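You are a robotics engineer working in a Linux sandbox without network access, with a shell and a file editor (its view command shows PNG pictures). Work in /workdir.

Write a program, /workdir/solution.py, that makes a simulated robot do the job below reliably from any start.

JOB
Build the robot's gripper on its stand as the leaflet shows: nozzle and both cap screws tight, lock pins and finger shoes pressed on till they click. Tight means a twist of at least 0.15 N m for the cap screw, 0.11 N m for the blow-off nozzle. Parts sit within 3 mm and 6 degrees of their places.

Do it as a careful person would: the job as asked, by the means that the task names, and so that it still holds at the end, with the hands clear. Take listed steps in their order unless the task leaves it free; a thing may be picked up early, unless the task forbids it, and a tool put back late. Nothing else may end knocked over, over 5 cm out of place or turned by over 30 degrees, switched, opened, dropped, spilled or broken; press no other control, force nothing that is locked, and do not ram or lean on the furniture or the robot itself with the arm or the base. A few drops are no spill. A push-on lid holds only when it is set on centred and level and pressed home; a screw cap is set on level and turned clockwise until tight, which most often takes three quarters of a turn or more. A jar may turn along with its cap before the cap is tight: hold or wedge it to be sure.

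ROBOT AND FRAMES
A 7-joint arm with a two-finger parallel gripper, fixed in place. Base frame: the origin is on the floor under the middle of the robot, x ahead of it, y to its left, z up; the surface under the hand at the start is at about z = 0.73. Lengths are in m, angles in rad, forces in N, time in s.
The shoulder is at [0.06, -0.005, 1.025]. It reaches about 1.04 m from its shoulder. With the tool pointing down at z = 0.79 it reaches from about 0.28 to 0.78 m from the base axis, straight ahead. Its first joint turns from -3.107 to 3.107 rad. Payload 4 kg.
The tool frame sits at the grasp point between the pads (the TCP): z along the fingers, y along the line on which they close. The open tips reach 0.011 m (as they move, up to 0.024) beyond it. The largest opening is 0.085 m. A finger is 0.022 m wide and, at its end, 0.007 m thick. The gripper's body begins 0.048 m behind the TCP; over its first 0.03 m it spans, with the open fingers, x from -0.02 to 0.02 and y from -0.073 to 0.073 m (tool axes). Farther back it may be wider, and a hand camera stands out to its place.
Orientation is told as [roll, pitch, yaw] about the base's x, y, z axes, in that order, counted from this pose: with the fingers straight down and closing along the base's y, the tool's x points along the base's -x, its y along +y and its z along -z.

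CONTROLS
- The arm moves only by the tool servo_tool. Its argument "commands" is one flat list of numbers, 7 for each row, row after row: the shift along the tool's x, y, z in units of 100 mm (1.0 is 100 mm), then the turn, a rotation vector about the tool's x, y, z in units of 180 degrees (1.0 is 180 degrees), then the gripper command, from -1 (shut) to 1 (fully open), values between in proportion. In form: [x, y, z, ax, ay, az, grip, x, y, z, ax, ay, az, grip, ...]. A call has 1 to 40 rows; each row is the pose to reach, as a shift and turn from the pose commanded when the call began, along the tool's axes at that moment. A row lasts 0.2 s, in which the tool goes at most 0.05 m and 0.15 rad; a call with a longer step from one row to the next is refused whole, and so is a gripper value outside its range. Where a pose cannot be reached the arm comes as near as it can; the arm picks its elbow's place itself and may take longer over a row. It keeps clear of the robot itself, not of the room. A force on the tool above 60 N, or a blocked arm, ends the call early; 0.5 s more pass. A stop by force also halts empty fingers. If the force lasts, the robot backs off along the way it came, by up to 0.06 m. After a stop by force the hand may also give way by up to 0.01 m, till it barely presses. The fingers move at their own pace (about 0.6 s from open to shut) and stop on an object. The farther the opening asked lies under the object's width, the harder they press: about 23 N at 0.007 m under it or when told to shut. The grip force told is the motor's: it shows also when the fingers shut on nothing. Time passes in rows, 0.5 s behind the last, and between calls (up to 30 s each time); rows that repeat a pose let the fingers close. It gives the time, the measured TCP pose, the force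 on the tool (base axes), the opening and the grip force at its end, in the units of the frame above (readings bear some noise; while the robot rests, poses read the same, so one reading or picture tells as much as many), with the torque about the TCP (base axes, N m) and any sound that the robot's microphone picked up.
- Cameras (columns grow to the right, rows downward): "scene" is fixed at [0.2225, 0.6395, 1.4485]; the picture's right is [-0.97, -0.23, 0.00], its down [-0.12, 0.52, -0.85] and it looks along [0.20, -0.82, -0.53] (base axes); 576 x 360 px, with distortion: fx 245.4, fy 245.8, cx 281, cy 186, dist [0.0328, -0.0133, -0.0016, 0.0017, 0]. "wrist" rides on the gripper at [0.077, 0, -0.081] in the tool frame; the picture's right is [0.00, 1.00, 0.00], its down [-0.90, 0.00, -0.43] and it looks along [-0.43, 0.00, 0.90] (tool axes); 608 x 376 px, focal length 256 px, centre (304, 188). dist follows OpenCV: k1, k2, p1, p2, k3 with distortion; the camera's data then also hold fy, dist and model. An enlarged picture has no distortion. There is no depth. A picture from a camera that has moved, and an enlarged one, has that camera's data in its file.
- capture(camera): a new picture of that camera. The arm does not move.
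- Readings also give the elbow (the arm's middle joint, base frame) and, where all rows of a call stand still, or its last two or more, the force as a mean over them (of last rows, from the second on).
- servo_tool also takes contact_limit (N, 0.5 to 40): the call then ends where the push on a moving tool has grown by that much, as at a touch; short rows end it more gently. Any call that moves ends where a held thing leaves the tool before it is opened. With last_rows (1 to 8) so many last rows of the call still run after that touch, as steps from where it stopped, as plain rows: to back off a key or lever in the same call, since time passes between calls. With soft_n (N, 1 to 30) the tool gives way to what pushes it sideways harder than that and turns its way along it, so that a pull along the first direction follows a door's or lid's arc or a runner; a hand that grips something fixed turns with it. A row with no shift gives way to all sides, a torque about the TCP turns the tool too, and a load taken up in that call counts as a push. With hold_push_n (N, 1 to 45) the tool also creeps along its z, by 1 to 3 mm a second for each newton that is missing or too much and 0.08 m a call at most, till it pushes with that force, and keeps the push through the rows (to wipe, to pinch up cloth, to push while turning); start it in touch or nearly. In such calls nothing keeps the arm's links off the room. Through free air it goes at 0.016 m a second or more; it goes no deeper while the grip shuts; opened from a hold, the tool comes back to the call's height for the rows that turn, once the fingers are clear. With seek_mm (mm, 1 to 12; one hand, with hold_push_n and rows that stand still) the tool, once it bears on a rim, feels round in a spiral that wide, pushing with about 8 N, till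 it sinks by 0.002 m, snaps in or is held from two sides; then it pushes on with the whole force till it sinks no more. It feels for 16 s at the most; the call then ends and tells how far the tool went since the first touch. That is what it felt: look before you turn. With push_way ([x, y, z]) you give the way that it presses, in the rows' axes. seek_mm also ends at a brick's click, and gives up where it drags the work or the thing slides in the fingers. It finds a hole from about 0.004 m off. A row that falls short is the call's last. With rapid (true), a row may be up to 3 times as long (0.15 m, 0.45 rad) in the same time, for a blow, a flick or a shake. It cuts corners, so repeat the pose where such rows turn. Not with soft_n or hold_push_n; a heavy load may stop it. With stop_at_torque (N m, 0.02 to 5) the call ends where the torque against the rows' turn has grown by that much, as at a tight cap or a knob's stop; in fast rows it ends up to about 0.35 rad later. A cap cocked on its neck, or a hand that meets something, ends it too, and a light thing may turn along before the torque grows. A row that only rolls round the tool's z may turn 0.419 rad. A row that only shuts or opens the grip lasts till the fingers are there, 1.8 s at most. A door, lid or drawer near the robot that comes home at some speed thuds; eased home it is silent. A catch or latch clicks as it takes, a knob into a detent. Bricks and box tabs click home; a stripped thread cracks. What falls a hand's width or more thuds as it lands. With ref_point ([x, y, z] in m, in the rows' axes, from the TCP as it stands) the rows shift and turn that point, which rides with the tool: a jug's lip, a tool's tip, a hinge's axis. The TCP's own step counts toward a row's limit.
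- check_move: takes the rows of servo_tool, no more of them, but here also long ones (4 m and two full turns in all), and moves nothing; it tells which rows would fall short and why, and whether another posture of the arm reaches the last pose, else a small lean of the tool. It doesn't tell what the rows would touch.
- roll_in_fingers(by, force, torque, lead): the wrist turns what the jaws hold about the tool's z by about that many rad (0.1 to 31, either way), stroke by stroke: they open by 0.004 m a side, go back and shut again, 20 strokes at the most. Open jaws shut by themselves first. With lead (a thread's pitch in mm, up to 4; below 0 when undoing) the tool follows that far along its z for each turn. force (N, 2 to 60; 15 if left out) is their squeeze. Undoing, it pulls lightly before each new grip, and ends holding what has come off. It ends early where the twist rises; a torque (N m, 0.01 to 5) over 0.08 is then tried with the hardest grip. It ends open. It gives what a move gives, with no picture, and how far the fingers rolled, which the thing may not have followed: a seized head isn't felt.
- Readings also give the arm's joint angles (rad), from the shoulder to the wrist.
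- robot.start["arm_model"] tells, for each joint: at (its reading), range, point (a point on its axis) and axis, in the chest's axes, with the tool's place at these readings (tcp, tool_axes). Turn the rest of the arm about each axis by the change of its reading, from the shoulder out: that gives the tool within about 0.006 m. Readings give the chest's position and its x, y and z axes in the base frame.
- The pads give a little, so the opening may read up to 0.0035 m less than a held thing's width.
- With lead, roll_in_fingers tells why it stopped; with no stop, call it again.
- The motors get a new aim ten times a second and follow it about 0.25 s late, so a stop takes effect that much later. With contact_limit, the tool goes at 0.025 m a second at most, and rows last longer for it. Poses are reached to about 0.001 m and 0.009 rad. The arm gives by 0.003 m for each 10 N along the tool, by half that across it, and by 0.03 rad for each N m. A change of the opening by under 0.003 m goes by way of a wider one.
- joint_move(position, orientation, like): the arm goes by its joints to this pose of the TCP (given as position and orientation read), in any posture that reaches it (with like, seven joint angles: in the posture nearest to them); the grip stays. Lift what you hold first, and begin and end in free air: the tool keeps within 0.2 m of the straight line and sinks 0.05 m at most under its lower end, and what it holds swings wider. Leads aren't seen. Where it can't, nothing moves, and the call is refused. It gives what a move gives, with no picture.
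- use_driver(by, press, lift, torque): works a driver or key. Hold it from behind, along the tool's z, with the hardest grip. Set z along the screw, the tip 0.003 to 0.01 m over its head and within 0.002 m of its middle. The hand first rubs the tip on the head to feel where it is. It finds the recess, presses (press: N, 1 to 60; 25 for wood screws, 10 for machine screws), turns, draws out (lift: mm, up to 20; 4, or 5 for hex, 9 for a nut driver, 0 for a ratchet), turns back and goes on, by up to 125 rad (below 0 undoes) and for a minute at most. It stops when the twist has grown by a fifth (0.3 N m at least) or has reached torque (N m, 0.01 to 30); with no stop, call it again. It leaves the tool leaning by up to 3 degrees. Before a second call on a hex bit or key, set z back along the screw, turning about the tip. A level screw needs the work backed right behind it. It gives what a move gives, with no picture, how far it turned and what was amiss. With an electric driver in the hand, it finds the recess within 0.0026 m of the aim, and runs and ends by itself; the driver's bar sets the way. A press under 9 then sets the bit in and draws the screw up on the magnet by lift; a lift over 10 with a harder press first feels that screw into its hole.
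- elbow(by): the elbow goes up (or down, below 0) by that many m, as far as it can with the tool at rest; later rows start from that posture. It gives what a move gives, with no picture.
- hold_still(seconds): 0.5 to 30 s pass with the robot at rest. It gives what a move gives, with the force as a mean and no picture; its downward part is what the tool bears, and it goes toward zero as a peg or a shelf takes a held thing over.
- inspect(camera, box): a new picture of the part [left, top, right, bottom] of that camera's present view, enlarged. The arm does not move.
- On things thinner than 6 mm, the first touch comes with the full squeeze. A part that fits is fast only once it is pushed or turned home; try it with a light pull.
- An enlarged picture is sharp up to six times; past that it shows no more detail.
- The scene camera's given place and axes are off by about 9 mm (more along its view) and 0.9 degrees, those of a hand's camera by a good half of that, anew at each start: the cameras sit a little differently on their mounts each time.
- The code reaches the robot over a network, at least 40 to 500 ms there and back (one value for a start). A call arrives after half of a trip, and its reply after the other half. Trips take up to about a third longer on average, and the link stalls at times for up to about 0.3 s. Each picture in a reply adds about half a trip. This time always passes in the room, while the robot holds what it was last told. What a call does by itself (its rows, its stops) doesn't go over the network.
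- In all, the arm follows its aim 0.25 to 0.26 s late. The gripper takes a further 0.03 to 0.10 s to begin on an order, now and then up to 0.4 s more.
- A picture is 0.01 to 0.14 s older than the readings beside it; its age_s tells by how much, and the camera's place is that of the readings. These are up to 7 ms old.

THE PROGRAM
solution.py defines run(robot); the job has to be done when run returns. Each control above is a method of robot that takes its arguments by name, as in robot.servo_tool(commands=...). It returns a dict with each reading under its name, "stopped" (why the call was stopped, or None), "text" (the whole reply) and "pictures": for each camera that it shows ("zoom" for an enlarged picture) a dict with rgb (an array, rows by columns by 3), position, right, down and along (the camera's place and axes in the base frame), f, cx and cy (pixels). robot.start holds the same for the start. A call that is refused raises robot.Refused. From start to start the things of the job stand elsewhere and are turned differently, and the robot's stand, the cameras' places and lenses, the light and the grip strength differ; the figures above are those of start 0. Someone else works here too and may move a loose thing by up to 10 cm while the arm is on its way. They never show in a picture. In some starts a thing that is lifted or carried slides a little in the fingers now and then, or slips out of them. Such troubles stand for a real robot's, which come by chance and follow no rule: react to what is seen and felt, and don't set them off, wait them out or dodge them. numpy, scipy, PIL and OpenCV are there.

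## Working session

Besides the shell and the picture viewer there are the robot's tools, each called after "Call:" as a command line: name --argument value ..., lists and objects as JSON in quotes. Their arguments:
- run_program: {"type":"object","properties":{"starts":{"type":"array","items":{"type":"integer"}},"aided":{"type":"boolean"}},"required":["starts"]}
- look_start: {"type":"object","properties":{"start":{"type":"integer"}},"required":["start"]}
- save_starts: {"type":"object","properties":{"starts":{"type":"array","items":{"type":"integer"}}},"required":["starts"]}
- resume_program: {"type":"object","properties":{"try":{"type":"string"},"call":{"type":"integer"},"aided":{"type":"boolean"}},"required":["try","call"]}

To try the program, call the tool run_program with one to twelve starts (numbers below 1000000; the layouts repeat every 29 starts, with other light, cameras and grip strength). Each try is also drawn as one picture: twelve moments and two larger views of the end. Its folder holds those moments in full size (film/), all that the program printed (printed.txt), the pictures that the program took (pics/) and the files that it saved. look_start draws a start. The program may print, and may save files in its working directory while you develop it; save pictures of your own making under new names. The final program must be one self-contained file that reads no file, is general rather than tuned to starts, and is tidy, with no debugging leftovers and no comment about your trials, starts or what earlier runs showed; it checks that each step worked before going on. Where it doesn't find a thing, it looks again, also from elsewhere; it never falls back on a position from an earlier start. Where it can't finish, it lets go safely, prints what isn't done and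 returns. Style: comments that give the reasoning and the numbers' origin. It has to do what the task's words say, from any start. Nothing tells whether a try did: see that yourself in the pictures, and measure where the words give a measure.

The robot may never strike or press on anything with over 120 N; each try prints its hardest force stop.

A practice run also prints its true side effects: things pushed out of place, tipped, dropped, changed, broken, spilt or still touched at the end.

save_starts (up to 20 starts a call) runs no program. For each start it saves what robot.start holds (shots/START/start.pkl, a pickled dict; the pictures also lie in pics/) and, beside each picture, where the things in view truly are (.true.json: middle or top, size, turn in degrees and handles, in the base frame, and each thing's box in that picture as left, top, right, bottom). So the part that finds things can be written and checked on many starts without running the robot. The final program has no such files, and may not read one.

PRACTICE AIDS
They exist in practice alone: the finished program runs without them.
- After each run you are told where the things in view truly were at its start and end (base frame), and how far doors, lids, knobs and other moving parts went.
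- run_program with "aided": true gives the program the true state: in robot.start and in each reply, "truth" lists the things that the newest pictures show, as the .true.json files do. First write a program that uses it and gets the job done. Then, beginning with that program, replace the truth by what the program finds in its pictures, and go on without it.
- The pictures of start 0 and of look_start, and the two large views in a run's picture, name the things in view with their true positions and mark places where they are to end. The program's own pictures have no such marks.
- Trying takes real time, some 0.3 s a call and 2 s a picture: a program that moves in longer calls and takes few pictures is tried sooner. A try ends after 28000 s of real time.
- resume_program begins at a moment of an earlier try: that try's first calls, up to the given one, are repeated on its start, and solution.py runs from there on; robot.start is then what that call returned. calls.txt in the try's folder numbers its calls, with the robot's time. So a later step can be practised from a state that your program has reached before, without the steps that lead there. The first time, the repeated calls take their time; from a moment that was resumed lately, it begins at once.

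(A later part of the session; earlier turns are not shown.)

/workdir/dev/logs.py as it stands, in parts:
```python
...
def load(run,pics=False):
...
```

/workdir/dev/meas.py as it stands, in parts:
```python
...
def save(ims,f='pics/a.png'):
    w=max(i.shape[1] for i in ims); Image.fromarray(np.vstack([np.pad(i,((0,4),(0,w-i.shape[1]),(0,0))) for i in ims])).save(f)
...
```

Call:
run_program --starts '[366,369,348,351,354,357,360,362,372,376]' --aided false

```text
start 366: the program ran to its end; ended at 1648 s after 817 calls; force stops 0; side effects: none; picture: runs/037_start366/film.png
truly, at the start (base frame, m): adapter plate middle [0.384, -0.221, 0.737], turned 60.0 degrees; gripper body middle [0.674, -0.383, 0.756], turned 98.0 degrees; steel dowel middle [0.751, 0.085, 0.743], turned -7.0 degrees; jaw sensor middle [0.536, 0.374, 0.751], turned -62.0 degrees; gripper finger middle [0.591, -0.374, 0.758], turned -10.0 degrees; steel dowel middle [0.594, 0.357, 0.743], turned -166.0 degrees; jaw sensor middle [0.775, -0.099, 0.751], turned 80.0 degrees; gripper finger middle [0.653, -0.211, 0.758], turned -20.0 degrees; cap screw middle [0.483, -0.074, 0.743], turned -108.0 degrees; lock pin middle [0.749, 0.044, 0.747], turned -15.0 degrees; finger shoe middle [0.646, 0.228, 0.767], turned 90.0 degrees; cap screw middle [0.481, 0.191, 0.743], turned -87.0 degrees; lock pin middle [0.577, 0.132, 0.756], turned -154.0 degrees; finger shoe middle [0.572, 0.283, 0.767], turned -112.0 degrees; blow-off nozzle middle [0.653, 0.169, 0.788], turned -90.0 degrees
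truly, at the end (base frame, m): adapter plate middle [0.615, -0.022, 0.777], turned -90.0 degrees; gripper body middle [0.604, -0.005, 0.81], turned -90.0 degrees; jaw sensor middle [0.582, 0.019, 0.815], turned -93.0 degrees; gripper finger middle [0.615, 0.028, 0.858], turned 90.0 degrees; jaw sensor middle [0.581, -0.029, 0.815], turned 95.0 degrees; gripper finger middle [0.614, -0.038, 0.858], turned -90.0 degrees; cap screw middle [0.614, -0.071, 0.787], turned 169.0 degrees; lock pin middle [0.615, 0.037, 0.841], turned 75.0 degrees; finger shoe middle [0.615, 0.015, 0.884], turned 90.0 degrees; cap screw middle [0.615, 0.061, 0.787], turned -41.0 degrees; lock pin middle [0.614, -0.047, 0.841], turned 41.0 degrees; finger shoe middle [0.614, -0.025, 0.884], turned 89.0 degrees; blow-off nozzle middle [0.614, -0.103, 0.815], turned -118.0 degrees; t-handle hex key middle [0.748, -0.235, 0.796], turned -90.0 degrees; leaflet middle [0.921, 0.025, 0.863], turned -95.0 degrees

start 369: the program ran to its end; ended at 1871 s after 874 calls; force stops 0; side effects: none; picture: runs/037_start369/film.png
truly, at the start (base frame, m): adapter plate middle [0.39, -0.21, 0.737], turned -144.0 degrees; gripper body middle [0.637, -0.408, 0.756], turned -80.0 degrees; steel dowel middle [0.497, 0.114, 0.743], turned -51.0 degrees; jaw sensor middle [0.51, -0.014, 0.751], turned -2.0 degrees; gripper finger middle [0.786, -0.19, 0.758], turned 66.0 degrees; steel dowel middle [0.626, -0.056, 0.753], turned 91.0 degrees; jaw sensor middle [0.507, 0.084, 0.751], turned 80.0 degrees; cap screw middle [0.711, -0.191, 0.743], turned 64.0 degrees; lock pin middle [0.691, 0.309, 0.747], turned -173.0 degrees; finger shoe middle [0.606, 0.207, 0.767], turned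 99.0 degrees; cap screw middle [0.632, -0.183, 0.753], turned -122.0 degrees; lock pin middle [0.588, 0.025, 0.747], turned -13.0 degrees; finger shoe middle [0.604, 0.104, 0.767], turned 134.0 degrees; blow-off nozzle middle [0.653, 0.069, 0.788], turned -90.0 degrees
truly, at the end (base frame, m): adapter plate middle [0.616, -0.122, 0.777], turned -89.0 degrees; gripper body middle [0.604, -0.106, 0.81], turned -89.0 degrees; jaw sensor middle [0.582, -0.082, 0.815], turned -1.0 degrees; gripper finger middle [0.616, -0.138, 0.858], turned -89.0 degrees; jaw sensor middle [0.583, -0.13, 0.815], turned 66.0 degrees; gripper finger middle [0.615, -0.072, 0.858], turned 91.0 degrees; cap screw middle [0.616, -0.171, 0.787], turned -18.0 degrees; lock pin middle [0.616, -0.147, 0.84], turned 68.0 degrees; finger shoe middle [0.615, -0.085, 0.884], turned 91.0 degrees; cap screw middle [0.615, -0.039, 0.787], turned 159.0 degrees; lock pin middle [0.615, -0.063, 0.84], turned 169.0 degrees; finger shoe middle [0.616, -0.125, 0.884], turned 92.0 degrees; blow-off nozzle middle [0.616, -0.203, 0.815], turned -98.0 degrees; t-handle hex key middle [0.746, -0.336, 0.796], turned -90.0 degrees; leaflet middle [0.941, -0.177, 0.863], turned -86.0 degrees

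start 348: the program ran to its end; ended at 2332 s after 1212 calls; force stops 0; side effects: none; picture: runs/037_start348/film.png
truly, at the start (base frame, m): adapter plate middle [0.487, -0.42, 0.737], turned 37.0 degrees; gripper body middle [0.588, -0.236, 0.756], turned 81.0 degrees; steel dowel middle [0.593, 0.122, 0.743], turned 72.0 degrees; jaw sensor middle [0.719, 0.208, 0.751], turned -109.0 degrees; gripper finger middle [0.415, -0.054, 0.758], turned 178.0 degrees; steel dowel middle [0.582, 0.342, 0.743], turned 19.0 degrees; jaw sensor middle [0.742, 0.043, 0.751], turned 175.0 degrees; gripper finger middle [0.694, -0.296, 0.758], turned -95.0 degrees; cap screw middle [0.714, 0.325, 0.735], turned -142.0 degrees; lock pin middle [0.74, 0.303, 0.747], turned 100.0 degrees; finger shoe middle [0.6, 0.261, 0.767], turned -24.0 degrees; lock pin middle [0.494, 0.068, 0.747], turned 143.0 degrees; finger shoe middle [0.627, 0.206, 0.767], turned -177.0 degrees; blow-off nozzle middle [0.653, 0.169, 0.788], turned -90.0 degrees; t-handle hex key middle [0.748, -0.235, 0.796], turned -90.0 degrees
truly, at the end (base frame, m): adapter plate middle [0.615, -0.022, 0.777], turned -90.0 degrees; gripper body middle [0.604, -0.005, 0.81], turned -91.0 degrees; jaw sensor middle [0.583, 0.019, 0.815], turned -125.0 degrees; gripper finger middle [0.415, -0.054, 0.758], turned 178.0 degrees; jaw sensor middle [0.582, -0.029, 0.815], turned 174.0 degrees; gripper finger middle [0.782, -0.103, 0.762], turned -179.0 degrees; lock pin middle [0.74, 0.303, 0.747], turned 100.0 degrees; finger shoe middle [0.6, 0.261, 0.767], turned -24.0 degrees; lock pin middle [0.494, 0.068, 0.747], turned 143.0 degrees; finger shoe middle [0.627, 0.206, 0.767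], turned -177.0 degrees; blow-off nozzle middle [0.615, -0.103, 0.815], turned -118.0 degrees; tablet computer middle [0.9, 0.445, 0.734], turned -84.0 degrees; leaflet middle [0.882, 0.003, 0.863], turned -88.0 degrees
Trouble with mounting the right dowel: there is no free way for the hand.
Trouble with tightening the screws: the key has slid to the finger tips.
Trouble with tightening the screws: the key has slid to the finger tips.
Trouble with mounting the left finger: the finger has left the fingers.
Trouble with mounting the left finger: the finger is not to be seen.
Trouble with mounting the left finger: the finger is not to be seen.
Trouble with mounting the left finger: the finger is not to be seen.
Trouble with mounting the left finger: the finger is not to be seen.
Trouble with mounting the left finger: the finger is not to be seen.
Trouble with mounting the left finger: the finger is not to be seen.
Trouble with mounting the left finger: the finger is not to be seen.
Not done: mounting the left finger, mounting the right finger, mounting the left pin, mounting the right pin, mounting the left shoe, mounting the right shoe.

start 351: the program ran to its end; ended at 1448 s after 628 calls; force stops 0; side effects: none; picture: runs/037_start351/film.png
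truly, at the start (base frame, m): adapter plate middle [0.431, -0.28, 0.737], turned 12.0 degrees; gripper body middle [0.76, -0.141, 0.756], turned 103.0 degrees; steel dowel middle [0.495, 0.099, 0.743], turned 43.0 degrees; jaw sensor middle [0.714, 0.236, 0.751], turned 47.0 degrees; gripper finger middle [0.583, -0.423, 0.758], turned -61.0 degrees; steel dowel middle [0.502, 0.165, 0.743], turned 178.0 degrees; jaw sensor middle [0.468, -0.023, 0.751], turned 44.0 degrees; gripper finger middle [0.514, -0.519, 0.758], turned 83.0 degrees; cap screw middle [0.446, -0.089, 0.743], turned 144.0 degrees; lock pin middle [0.75, 0.099, 0.747], turned -113.0 degrees; finger shoe middle [0.601, 0.149, 0.767], turned 163.0 degrees; cap screw middle [0.527, -0.201, 0.743], turned 65.0 degrees; lock pin middle [0.702, 0.076, 0.747], turned -108.0 degrees; finger shoe middle [0.555, 0.198, 0.767], turned -5.0 degrees; blow-off nozzle middle [0.653, 0.119, 0.788], turned -90.0 degrees; t-handle hex key middle [0.748, -0.285, 0.796], turned -90.0 degrees
truly, at the end (base frame, m): adapter plate middle [0.615, -0.072, 0.777], turned -90.0 degrees; gripper body middle [0.604, -0.055, 0.81], turned -90.0 degrees; jaw sensor middle [0.583, -0.031, 0.815], turned 32.0 degrees; gripper finger middle [0.615, -0.088, 0.858], turned -90.0 degrees; jaw sensor middle [0.582, -0.079, 0.815], turned 44.0 degrees; gripper finger middle [0.615, -0.022, 0.858], turned 90.0 degrees; cap screw middle [0.615, -0.121, 0.787], turned 64.0 degrees; lock pin middle [0.615, -0.013, 0.841], turned 143.0 degrees; finger shoe middle [0.615, -0.035, 0.884], turned 90.0 degrees; lock pin middle [0.615, -0.097, 0.841], turned 163.0 degrees; finger shoe middle [0.615, -0.075, 0.884], turned -89.0 degrees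; blow-off nozzle middle [0.615, -0.153, 0.815], turned -118.0 degrees; t-handle hex key middle [0.746, -0.285, 0.796], turned -90.0 degrees; leaflet middle [0.941, -0.076, 0.863], turned -93.0 degrees

start 354: the program ran to its end; ended at 2023 s after 883 calls; force stops 0; side effects: none; picture: runs/037_start354/film.png
truly, at the start (base frame, m): adapter plate middle [0.529, -0.187, 0.737], turned -178.0 degrees; gripper body middle [0.627, -0.443, 0.756], turned -25.0 degrees; steel dowel middle [0.498, 0.062, 0.743], turned 142.0 degrees; jaw sensor middle [0.605, 0.15, 0.751], turned 33.0 degrees; gripper finger middle [0.661, -0.132, 0.758], turned -103.0 degrees; steel dowel middle [0.477, 0.121, 0.743], turned 170.0 degrees; jaw sensor middle [0.568, 0.42, 0.751], turned -35.0 degrees; gripper finger middle [0.701, -0.322, 0.758], turned -114.0 degrees; cap screw middle [0.731, 0.161, 0.743], turned -151.0 degrees; lock pin middle [0.668, 0.132, 0.758], turned -111.0 degrees; finger shoe middle [0.588, 0.218, 0.767], turned -140.0 degrees; cap screw middle [0.614, 0.109, 0.753], turned -44.0 degrees; lock pin middle [0.477, 0.452, 0.738], turned 23.0 degrees; finger shoe middle [0.623, 0.314, 0.767], turned 163.0 degrees; blow-off nozzle middle [0.653, 0.219, 0.788], turned -90.0 degrees
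truly, at the end (base frame, m): adapter plate middle [0.615, 0.028, 0.777], turned -90.0 degrees; gripper body middle [0.604, 0.045, 0.81], turned -90.0 degrees; jaw sensor middle [0.582, 0.021, 0.815], turned -57.0 degrees; gripper finger middle [0.615, 0.012, 0.858], turned -90.0 degrees; jaw sensor middle [0.582, 0.069, 0.815], turned -80.0 degrees; gripper finger middle [0.615, 0.078, 0.858], turned 90.0 degrees; cap screw middle [0.615, 0.111, 0.787], turned -84.0 degrees; lock pin middle [0.615, 0.087, 0.841], turned -36.0 degrees; finger shoe middle [0.615, 0.025, 0.884], turned -90.0 degrees; lock pin middle [0.615, 0.003, 0.841], turned -95.0 degrees; finger shoe middle [0.615, 0.065, 0.884], turned 89.0 degrees; blow-off nozzle middle [0.615, -0.053, 0.815], turned -103.0 degrees; t-handle hex key middle [0.746, -0.186, 0.796], turned -90.0 degrees; leaflet middle [0.911, -0.025, 0.863], turned -85.0 degrees
Trouble with mounting the left finger: the finger has left the fingers.
Trouble with mounting the left finger: the finger has left the fingers.

start 357: the program ran to its end; ended at 1967 s after 860 calls; force stops 0; side effects: none; picture: runs/037_start357/film.png
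truly, at the start (base frame, m): adapter plate middle [0.448, -0.072, 0.737], turned 127.0 degrees; gripper body middle [0.756, -0.069, 0.756], turned 74.0 degrees; steel dowel middle [0.674, 0.269, 0.743], turned 84.0 degrees; jaw sensor middle [0.5, -0.109, 0.765], turned -66.0 degrees; gripper finger middle [0.386, -0.323, 0.758], turned 69.0 degrees; steel dowel middle [0.468, -0.094, 0.757], turned 82.0 degrees; jaw sensor middle [0.536, -0.065, 0.751], turned 6.0 degrees; gripper finger middle [0.626, -0.461, 0.758], turned 163.0 degrees; cap screw middle [0.644, 0.027, 0.743], turned 37.0 degrees; lock pin middle [0.71, 0.163, 0.738], turned -90.0 degrees; finger shoe middle [0.564, 0.073, 0.767], turned -60.0 degrees; cap screw middle [0.606, 0.003, 0.743], turned -120.0 degrees; lock pin middle [0.644, 0.255, 0.747], turned -87.0 degrees; finger shoe middle [0.619, 0.085, 0.767], turned 171.0 degrees; blow-off nozzle middle [0.653, 0.069, 0.788], turned -90.0 degrees; t-handle hex key middle [0.748, -0.335, 0.796], turned -90.0 degrees
truly, at the end (base frame, m): adapter plate middle [0.615, -0.121, 0.777], turned -90.0 degrees; gripper body middle [0.604, -0.105, 0.81], turned -90.0 degrees; jaw sensor middle [0.582, -0.081, 0.815], turned -71.0 degrees; gripper finger middle [0.615, -0.072, 0.858], turned 90.0 degrees; jaw sensor middle [0.582, -0.129, 0.815], turned 21.0 degrees; gripper finger middle [0.615, -0.138, 0.858], turned -90.0 degrees; cap screw middle [0.615, -0.171, 0.787], turned 30.0 degrees; lock pin middle [0.615, -0.147, 0.841], turned -110.0 degrees; finger shoe middle [0.615, -0.125, 0.884], turned -90.0 degrees; cap screw middle [0.615, -0.039, 0.787], turned -144.0 degrees; lock pin middle [0.615, -0.063, 0.841], turned 106.0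 degrees; finger shoe middle [0.615, -0.085, 0.884], turned 90.0 degrees; blow-off nozzle middle [0.615, -0.203, 0.815], turned -100.0 degrees; t-handle hex key middle [0.746, -0.335, 0.796], turned -90.0 degrees; leaflet middle [0.947, -0.172, 0.863], turned -90.0 degrees

start 360: the program ran to its end; ended at 2322 s after 896 calls; force stops 0; side effects: none; picture: runs/037_start360/film.png
truly, at the start (base frame, m): adapter plate middle [0.426, -0.345, 0.737], turned -63.0 degrees; gripper body middle [0.613, -0.247, 0.756], turned -22.0 degrees; steel dowel middle [0.513, 0.072, 0.743], turned 24.0 degrees; jaw sensor middle [0.744, -0.035, 0.751], turned 167.0 degrees; gripper finger middle [0.58, -0.439, 0.758], turned 43.0 degrees; jaw sensor middle [0.492, 0.272, 0.751], turned 129.0 degrees; gripper finger middle [0.76, -0.147, 0.758], turned 129.0 degrees; lock pin middle [0.496, -0.114, 0.747], turned -43.0 degrees; finger shoe middle [0.649, 0.159, 0.767], turned 81.0 degrees; cap screw middle [0.553, 0.333, 0.743], turned -10.0 degrees; lock pin middle [0.493, 0.178, 0.747], turned 58.0 degrees; finger shoe middle [0.595, 0.16, 0.767], turned -1.0 degrees; blow-off nozzle middle [0.653, 0.119, 0.788], turned -90.0 degrees
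truly, at the end (base frame, m): adapter plate middle [0.616, -0.072, 0.777], turned -89.0 degrees; gripper body middle [0.605, -0.055, 0.81], turned -89.0 degrees; jaw sensor middle [0.582, -0.032, 0.815], turned 168.0 degrees; gripper finger middle [0.616, -0.022, 0.858], turned 91.0 degrees; jaw sensor middle [0.583, -0.08, 0.815], turned 74.0 degrees; gripper finger middle [0.617, -0.088, 0.858], turned -89.0 degrees; cap screw middle [0.616, -0.121, 0.787], turned -51.0 degrees; lock pin middle [0.616, -0.013, 0.841], turned -118.0 degrees; finger shoe middle [0.616, -0.075, 0.884], turned 91.0 degrees; cap screw middle [0.615, 0.011, 0.787], turned 43.0 degrees; lock pin middle [0.616, -0.097, 0.841], turned -46.0 degrees; finger shoe middle [0.616, -0.035, 0.884], turned -89.0 degrees; blow-off nozzle middle [0.616, -0.153, 0.815], turned -119.0 degrees; t-handle hex key middle [0.748, -0.285, 0.796], turned -90.0 degrees; leaflet middle [0.933, -0.044, 0.863], turned -90.0 degrees
Trouble with tightening the screws: the key has slid to the finger tips.
Trouble with mounting the right sensor: the jaw sensor has left the fingers.
Trouble with mounting the left finger: the finger stays 4 mm above its place.

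start 362: the program ran to its end; ended at 1696 s after 759 calls; force stops 0; side effects: none; picture: runs/037_start362/film.png
truly, at the start (base frame, m): adapter plate middle [0.557, -0.382, 0.737], turned 15.0 degrees; gripper body middle [0.469, -0.248, 0.756], turned -15.0 degrees; steel dowel middle [0.606, 0.257, 0.743], turned 139.0 degrees; jaw sensor middle [0.709, 0.063, 0.751], turned 72.0 degrees; gripper finger middle [0.675, -0.29, 0.758], turned -79.0 degrees; steel dowel middle [0.516, -0.068, 0.743], turned 132.0 degrees; jaw sensor middle [0.722, 0.122, 0.738], turned -85.0 degrees; gripper finger middle [0.845, -0.407, 0.758], turned 144.0 degrees; cap screw middle [0.656, -0.071, 0.753], turned 85.0 degrees; lock pin middle [0.784, -0.027, 0.747], turned 107.0 degrees; finger shoe middle [0.639, 0.128, 0.767], turned -95.0 degrees; cap screw middle [0.779, -0.187, 0.743], turned 15.0 degrees; lock pin middle [0.63, -0.021, 0.758], turned -125.0 degrees; finger shoe middle [0.593, 0.167, 0.767], turned -159.0 degrees; blow-off nozzle middle [0.653, 0.069, 0.788], turned -90.0 degrees; t-handle hex key middle [0.748, -0.335, 0.796], turned -90.0 degrees
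truly, at the end (base frame, m): adapter plate middle [0.615, -0.121, 0.777], turned -90.0 degrees; gripper body middle [0.604, -0.105, 0.81], turned -90.0 degrees; jaw sensor middle [0.582, -0.081, 0.815], turned 71.0 degrees; gripper finger middle [0.615, -0.072, 0.858], turned 90.0 degrees; jaw sensor middle [0.582, -0.129, 0.815], turned -44.0 degrees; gripper finger middle [0.615, -0.138, 0.858], turned -90.0 degrees; lock pin middle [0.614, -0.147, 0.841], turned -179.0 degrees; finger shoe middle [0.615, -0.085, 0.884], turned -90.0 degrees; cap screw middle [0.614, -0.171, 0.787], turned 112.0 degrees; lock pin middle [0.615, -0.063, 0.841], turned 29.0 degrees; finger shoe middle [0.615, -0.125, 0.884], turned 90.0 degrees; blow-off nozzle middle [0.614, -0.203, 0.815], turned -99.0 degrees; t-handle hex key middle [0.746, -0.336, 0.796], turned -90.0 degrees; leaflet middle [0.928, -0.016, 0.863], turned -91.0 degrees

start 372: the program ran to its end; ended at 1921 s after 792 calls; force stops 0; side effects: none; picture: runs/037_start372/film.png
truly, at the start (base frame, m): adapter plate middle [0.505, -0.268, 0.737], turned -174.0 degrees; gripper body middle [0.607, -0.119, 0.756], turned -63.0 degrees; steel dowel middle [0.595, 0.156, 0.743], turned -26.0 degrees; jaw sensor middle [0.789, -0.032, 0.751], turned -8.0 degrees; gripper finger middle [0.855, -0.365, 0.758], turned 167.0 degrees; steel dowel middle [0.711, 0.117, 0.743], turned 14.0 degrees; jaw sensor middle [0.73, -0.131, 0.751], turned -134.0 degrees; gripper finger middle [0.838, -0.419, 0.758], turned -50.0 degrees; cap screw middle [0.784, 0.106, 0.743], turned -9.0 degrees; lock pin middle [0.605, 0.081, 0.747], turned 140.0 degrees; finger shoe middle [0.715, 0.254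, 0.767], turned -46.0 degrees; cap screw middle [0.555, 0.203, 0.743], turned 122.0 degrees; lock pin middle [0.561, 0.376, 0.747], turned -60.0 degrees; finger shoe middle [0.669, 0.208, 0.767], turned -96.0 degrees; blow-off nozzle middle [0.753, 0.169, 0.788], turned -90.0 degrees
truly, at the end (base frame, m): adapter plate middle [0.715, -0.022, 0.777], turned -90.0 degrees; gripper body middle [0.704, -0.005, 0.81], turned -90.0 degrees; jaw sensor middle [0.683, -0.029, 0.815], turned -8.0 degrees; gripper finger middle [0.716, -0.038, 0.858], turned -90.0 degrees; jaw sensor middle [0.683, 0.019, 0.815], turned -73.0 degrees; gripper finger middle [0.715, 0.028, 0.858], turned 90.0 degrees; cap screw middle [0.715, -0.071, 0.787], turned 29.0 degrees; lock pin middle [0.716, -0.047, 0.841], turned 50.0 degrees; finger shoe middle [0.716, -0.025, 0.884], turned -90.0 degrees; cap screw middle [0.715, 0.061, 0.787], turned -174.0 degrees; lock pin middle [0.715, 0.037, 0.841], turned 0.0 degrees; finger shoe middle [0.715, 0.015, 0.884], turned -90.0 degrees; blow-off nozzle middle [0.716, -0.103, 0.815], turned -116.0 degrees; t-handle hex key middle [0.846, -0.235, 0.796], turned -90.0 degrees; leaflet middle [1.0, 0.044, 0.863], turned -102.0 degrees

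start 376: the program ran to its end; ended at 2502 s after 1225 calls; force stops 0; side effects: none; picture: runs/037_start376/film.png
truly, at the start (base frame, m): adapter plate middle [0.535, -0.312, 0.737], turned -98.0 degrees; gripper body middle [0.833, -0.067, 0.756], turned -88.0 degrees; steel dowel middle [0.646, 0.342, 0.743], turned -109.0 degrees; jaw sensor middle [0.562, -0.12, 0.751], turned -106.0 degrees; gripper finger middle [0.656, -0.231, 0.758], turned 17.0 degrees; jaw sensor middle [0.603, 0.061, 0.751], turned -103.0 degrees; gripper finger middle [0.737, -0.269, 0.758], turned 81.0 degrees; cap screw middle [0.683, -0.102, 0.753], turned 157.0 degrees; lock pin middle [0.785, 0.084, 0.756], turned 115.0 degrees; finger shoe middle [0.744, 0.228, 0.767], turned -121.0 degrees; cap screw middle [0.698, -0.185, 0.735], turned 46.0 degrees; lock pin middle [0.724, 0.286, 0.756], turned -80.0 degrees; finger shoe middle [0.679, 0.133, 0.767], turned -154.0 degrees; blow-off nozzle middle [0.753, 0.119, 0.788], turned -90.0 degrees
truly, at the end (base frame, m): adapter plate middle [0.715, -0.072, 0.777], turned -90.0 degrees; gripper body middle [0.704, -0.055, 0.81], turned -90.0 degrees; jaw sensor middle [0.682, -0.031, 0.815], turned -91.0 degrees; gripper finger middle [0.715, -0.022, 0.858], turned 90.0 degrees; jaw sensor middle [0.682, -0.079, 0.815], turned -103.0 degrees; gripper finger middle [0.715, -0.088, 0.858], turned -90.0 degrees; lock pin middle [0.715, -0.097, 0.841], turned 14.0 degrees; finger shoe middle [0.715, -0.075, 0.884], turned 90.0 degrees; cap screw middle [0.715, -0.121, 0.787], turned -68.0 degrees; lock pin middle [0.715, -0.013, 0.841], turned 174.0 degrees; finger shoe middle [0.715, -0.035,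 0.884], turned 90.0 degrees; blow-off nozzle middle [0.715, -0.153, 0.815], turned -115.0 degrees; t-handle hex key middle [0.846, -0.285, 0.796], turned -90.0 degrees; leaflet middle [0.988, -0.053, 0.863], turned -89.0 degrees
Trouble with mounting the right screw: the cap screw is not seen at its place.
```

```bash
cd /workdir; cmp solution.py runs/037_start348/solution.py && echo same; grep -c "truth\|pickle\|imwrite\|open(" solution.py; cat > /tmp/v2.py <<'EOF'
import glob,json,numpy as np
from PIL import Image, ImageDraw
def tiles(run,p,rad,zmax):
    out=[]
    for f in sorted(glob.glob(f'runs/037_start{run}/pics/*.json'),key=lambda f:-int(f.split('/')[-1].split('_')[0])):
        if 'true' in f or 'scene' in f: continue
        d=json.load(open(f)); q=np.array(p)-np.array(d['position'])
        z=q@np.array(d['along']); ff=d.get('f',d.get('fx'))
        u=d['cx']+ff*(q@np.array(d['right']))/z; v=d['cy']+ff*(q@np.array(d['down']))/z
        im=Image.open(f.replace('.json','.png')); r=rad*ff/z
        if 0<z<zmax and r/3<u<im.width-r/3 and r/3<v<im.height-r/3:
            t=im.crop((int(u-r),int(v-r),int(u+r),int(v+r))).resize((200,200),Image.LANCZOS)
            D=ImageDraw.Draw(t); D.text((2,2),f"{run} {f.split('/')[-1][:4]}",fill=(255,255,0)); D.ellipse((98,98,102,102),outline=(255,0,255)); out.append(t)
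            if len(out)==6: break
    return out
rows=[tiles(348,(0.782,-0.103,0.762),0.07,0.5)]+[tiles(r,p,0.025,0.35) for r,p in ((351,(0.615,0.011,0.8)),(354,(0.615,-0.021,0.8)),(362,(0.615,-0.039,0.8)),(376,(0.715,0.011,0.8)))]
S=Image.new('RGB',(1200,1000))
for j,row in enumerate(rows):
    for i,t in enumerate(row): S.paste(t,(200*i,200*j))
S.save('pics/s3.png')
EOF
python3 /tmp/v2.py
```

```text
same
0
```

View /workdir/pics/s3.png

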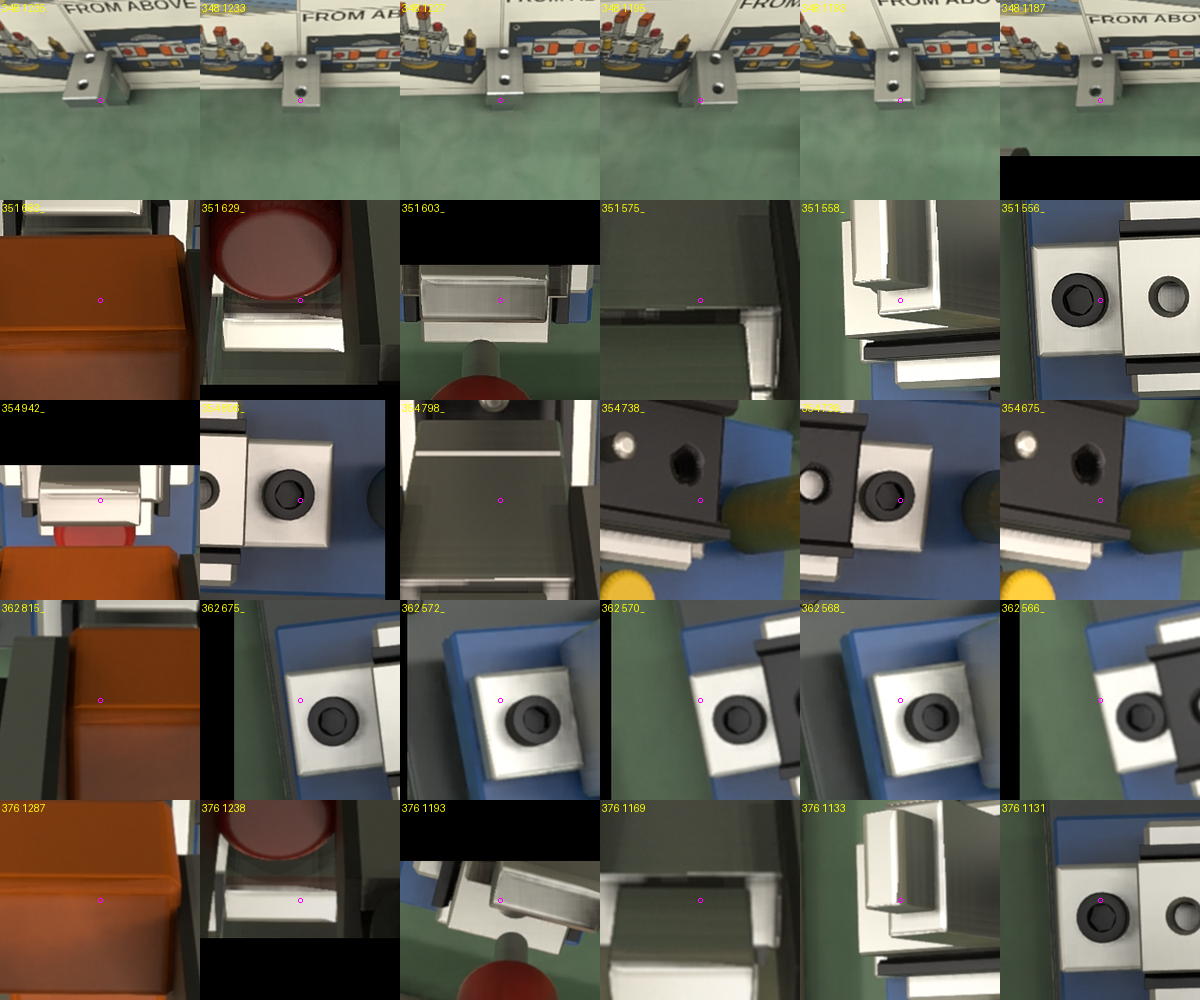

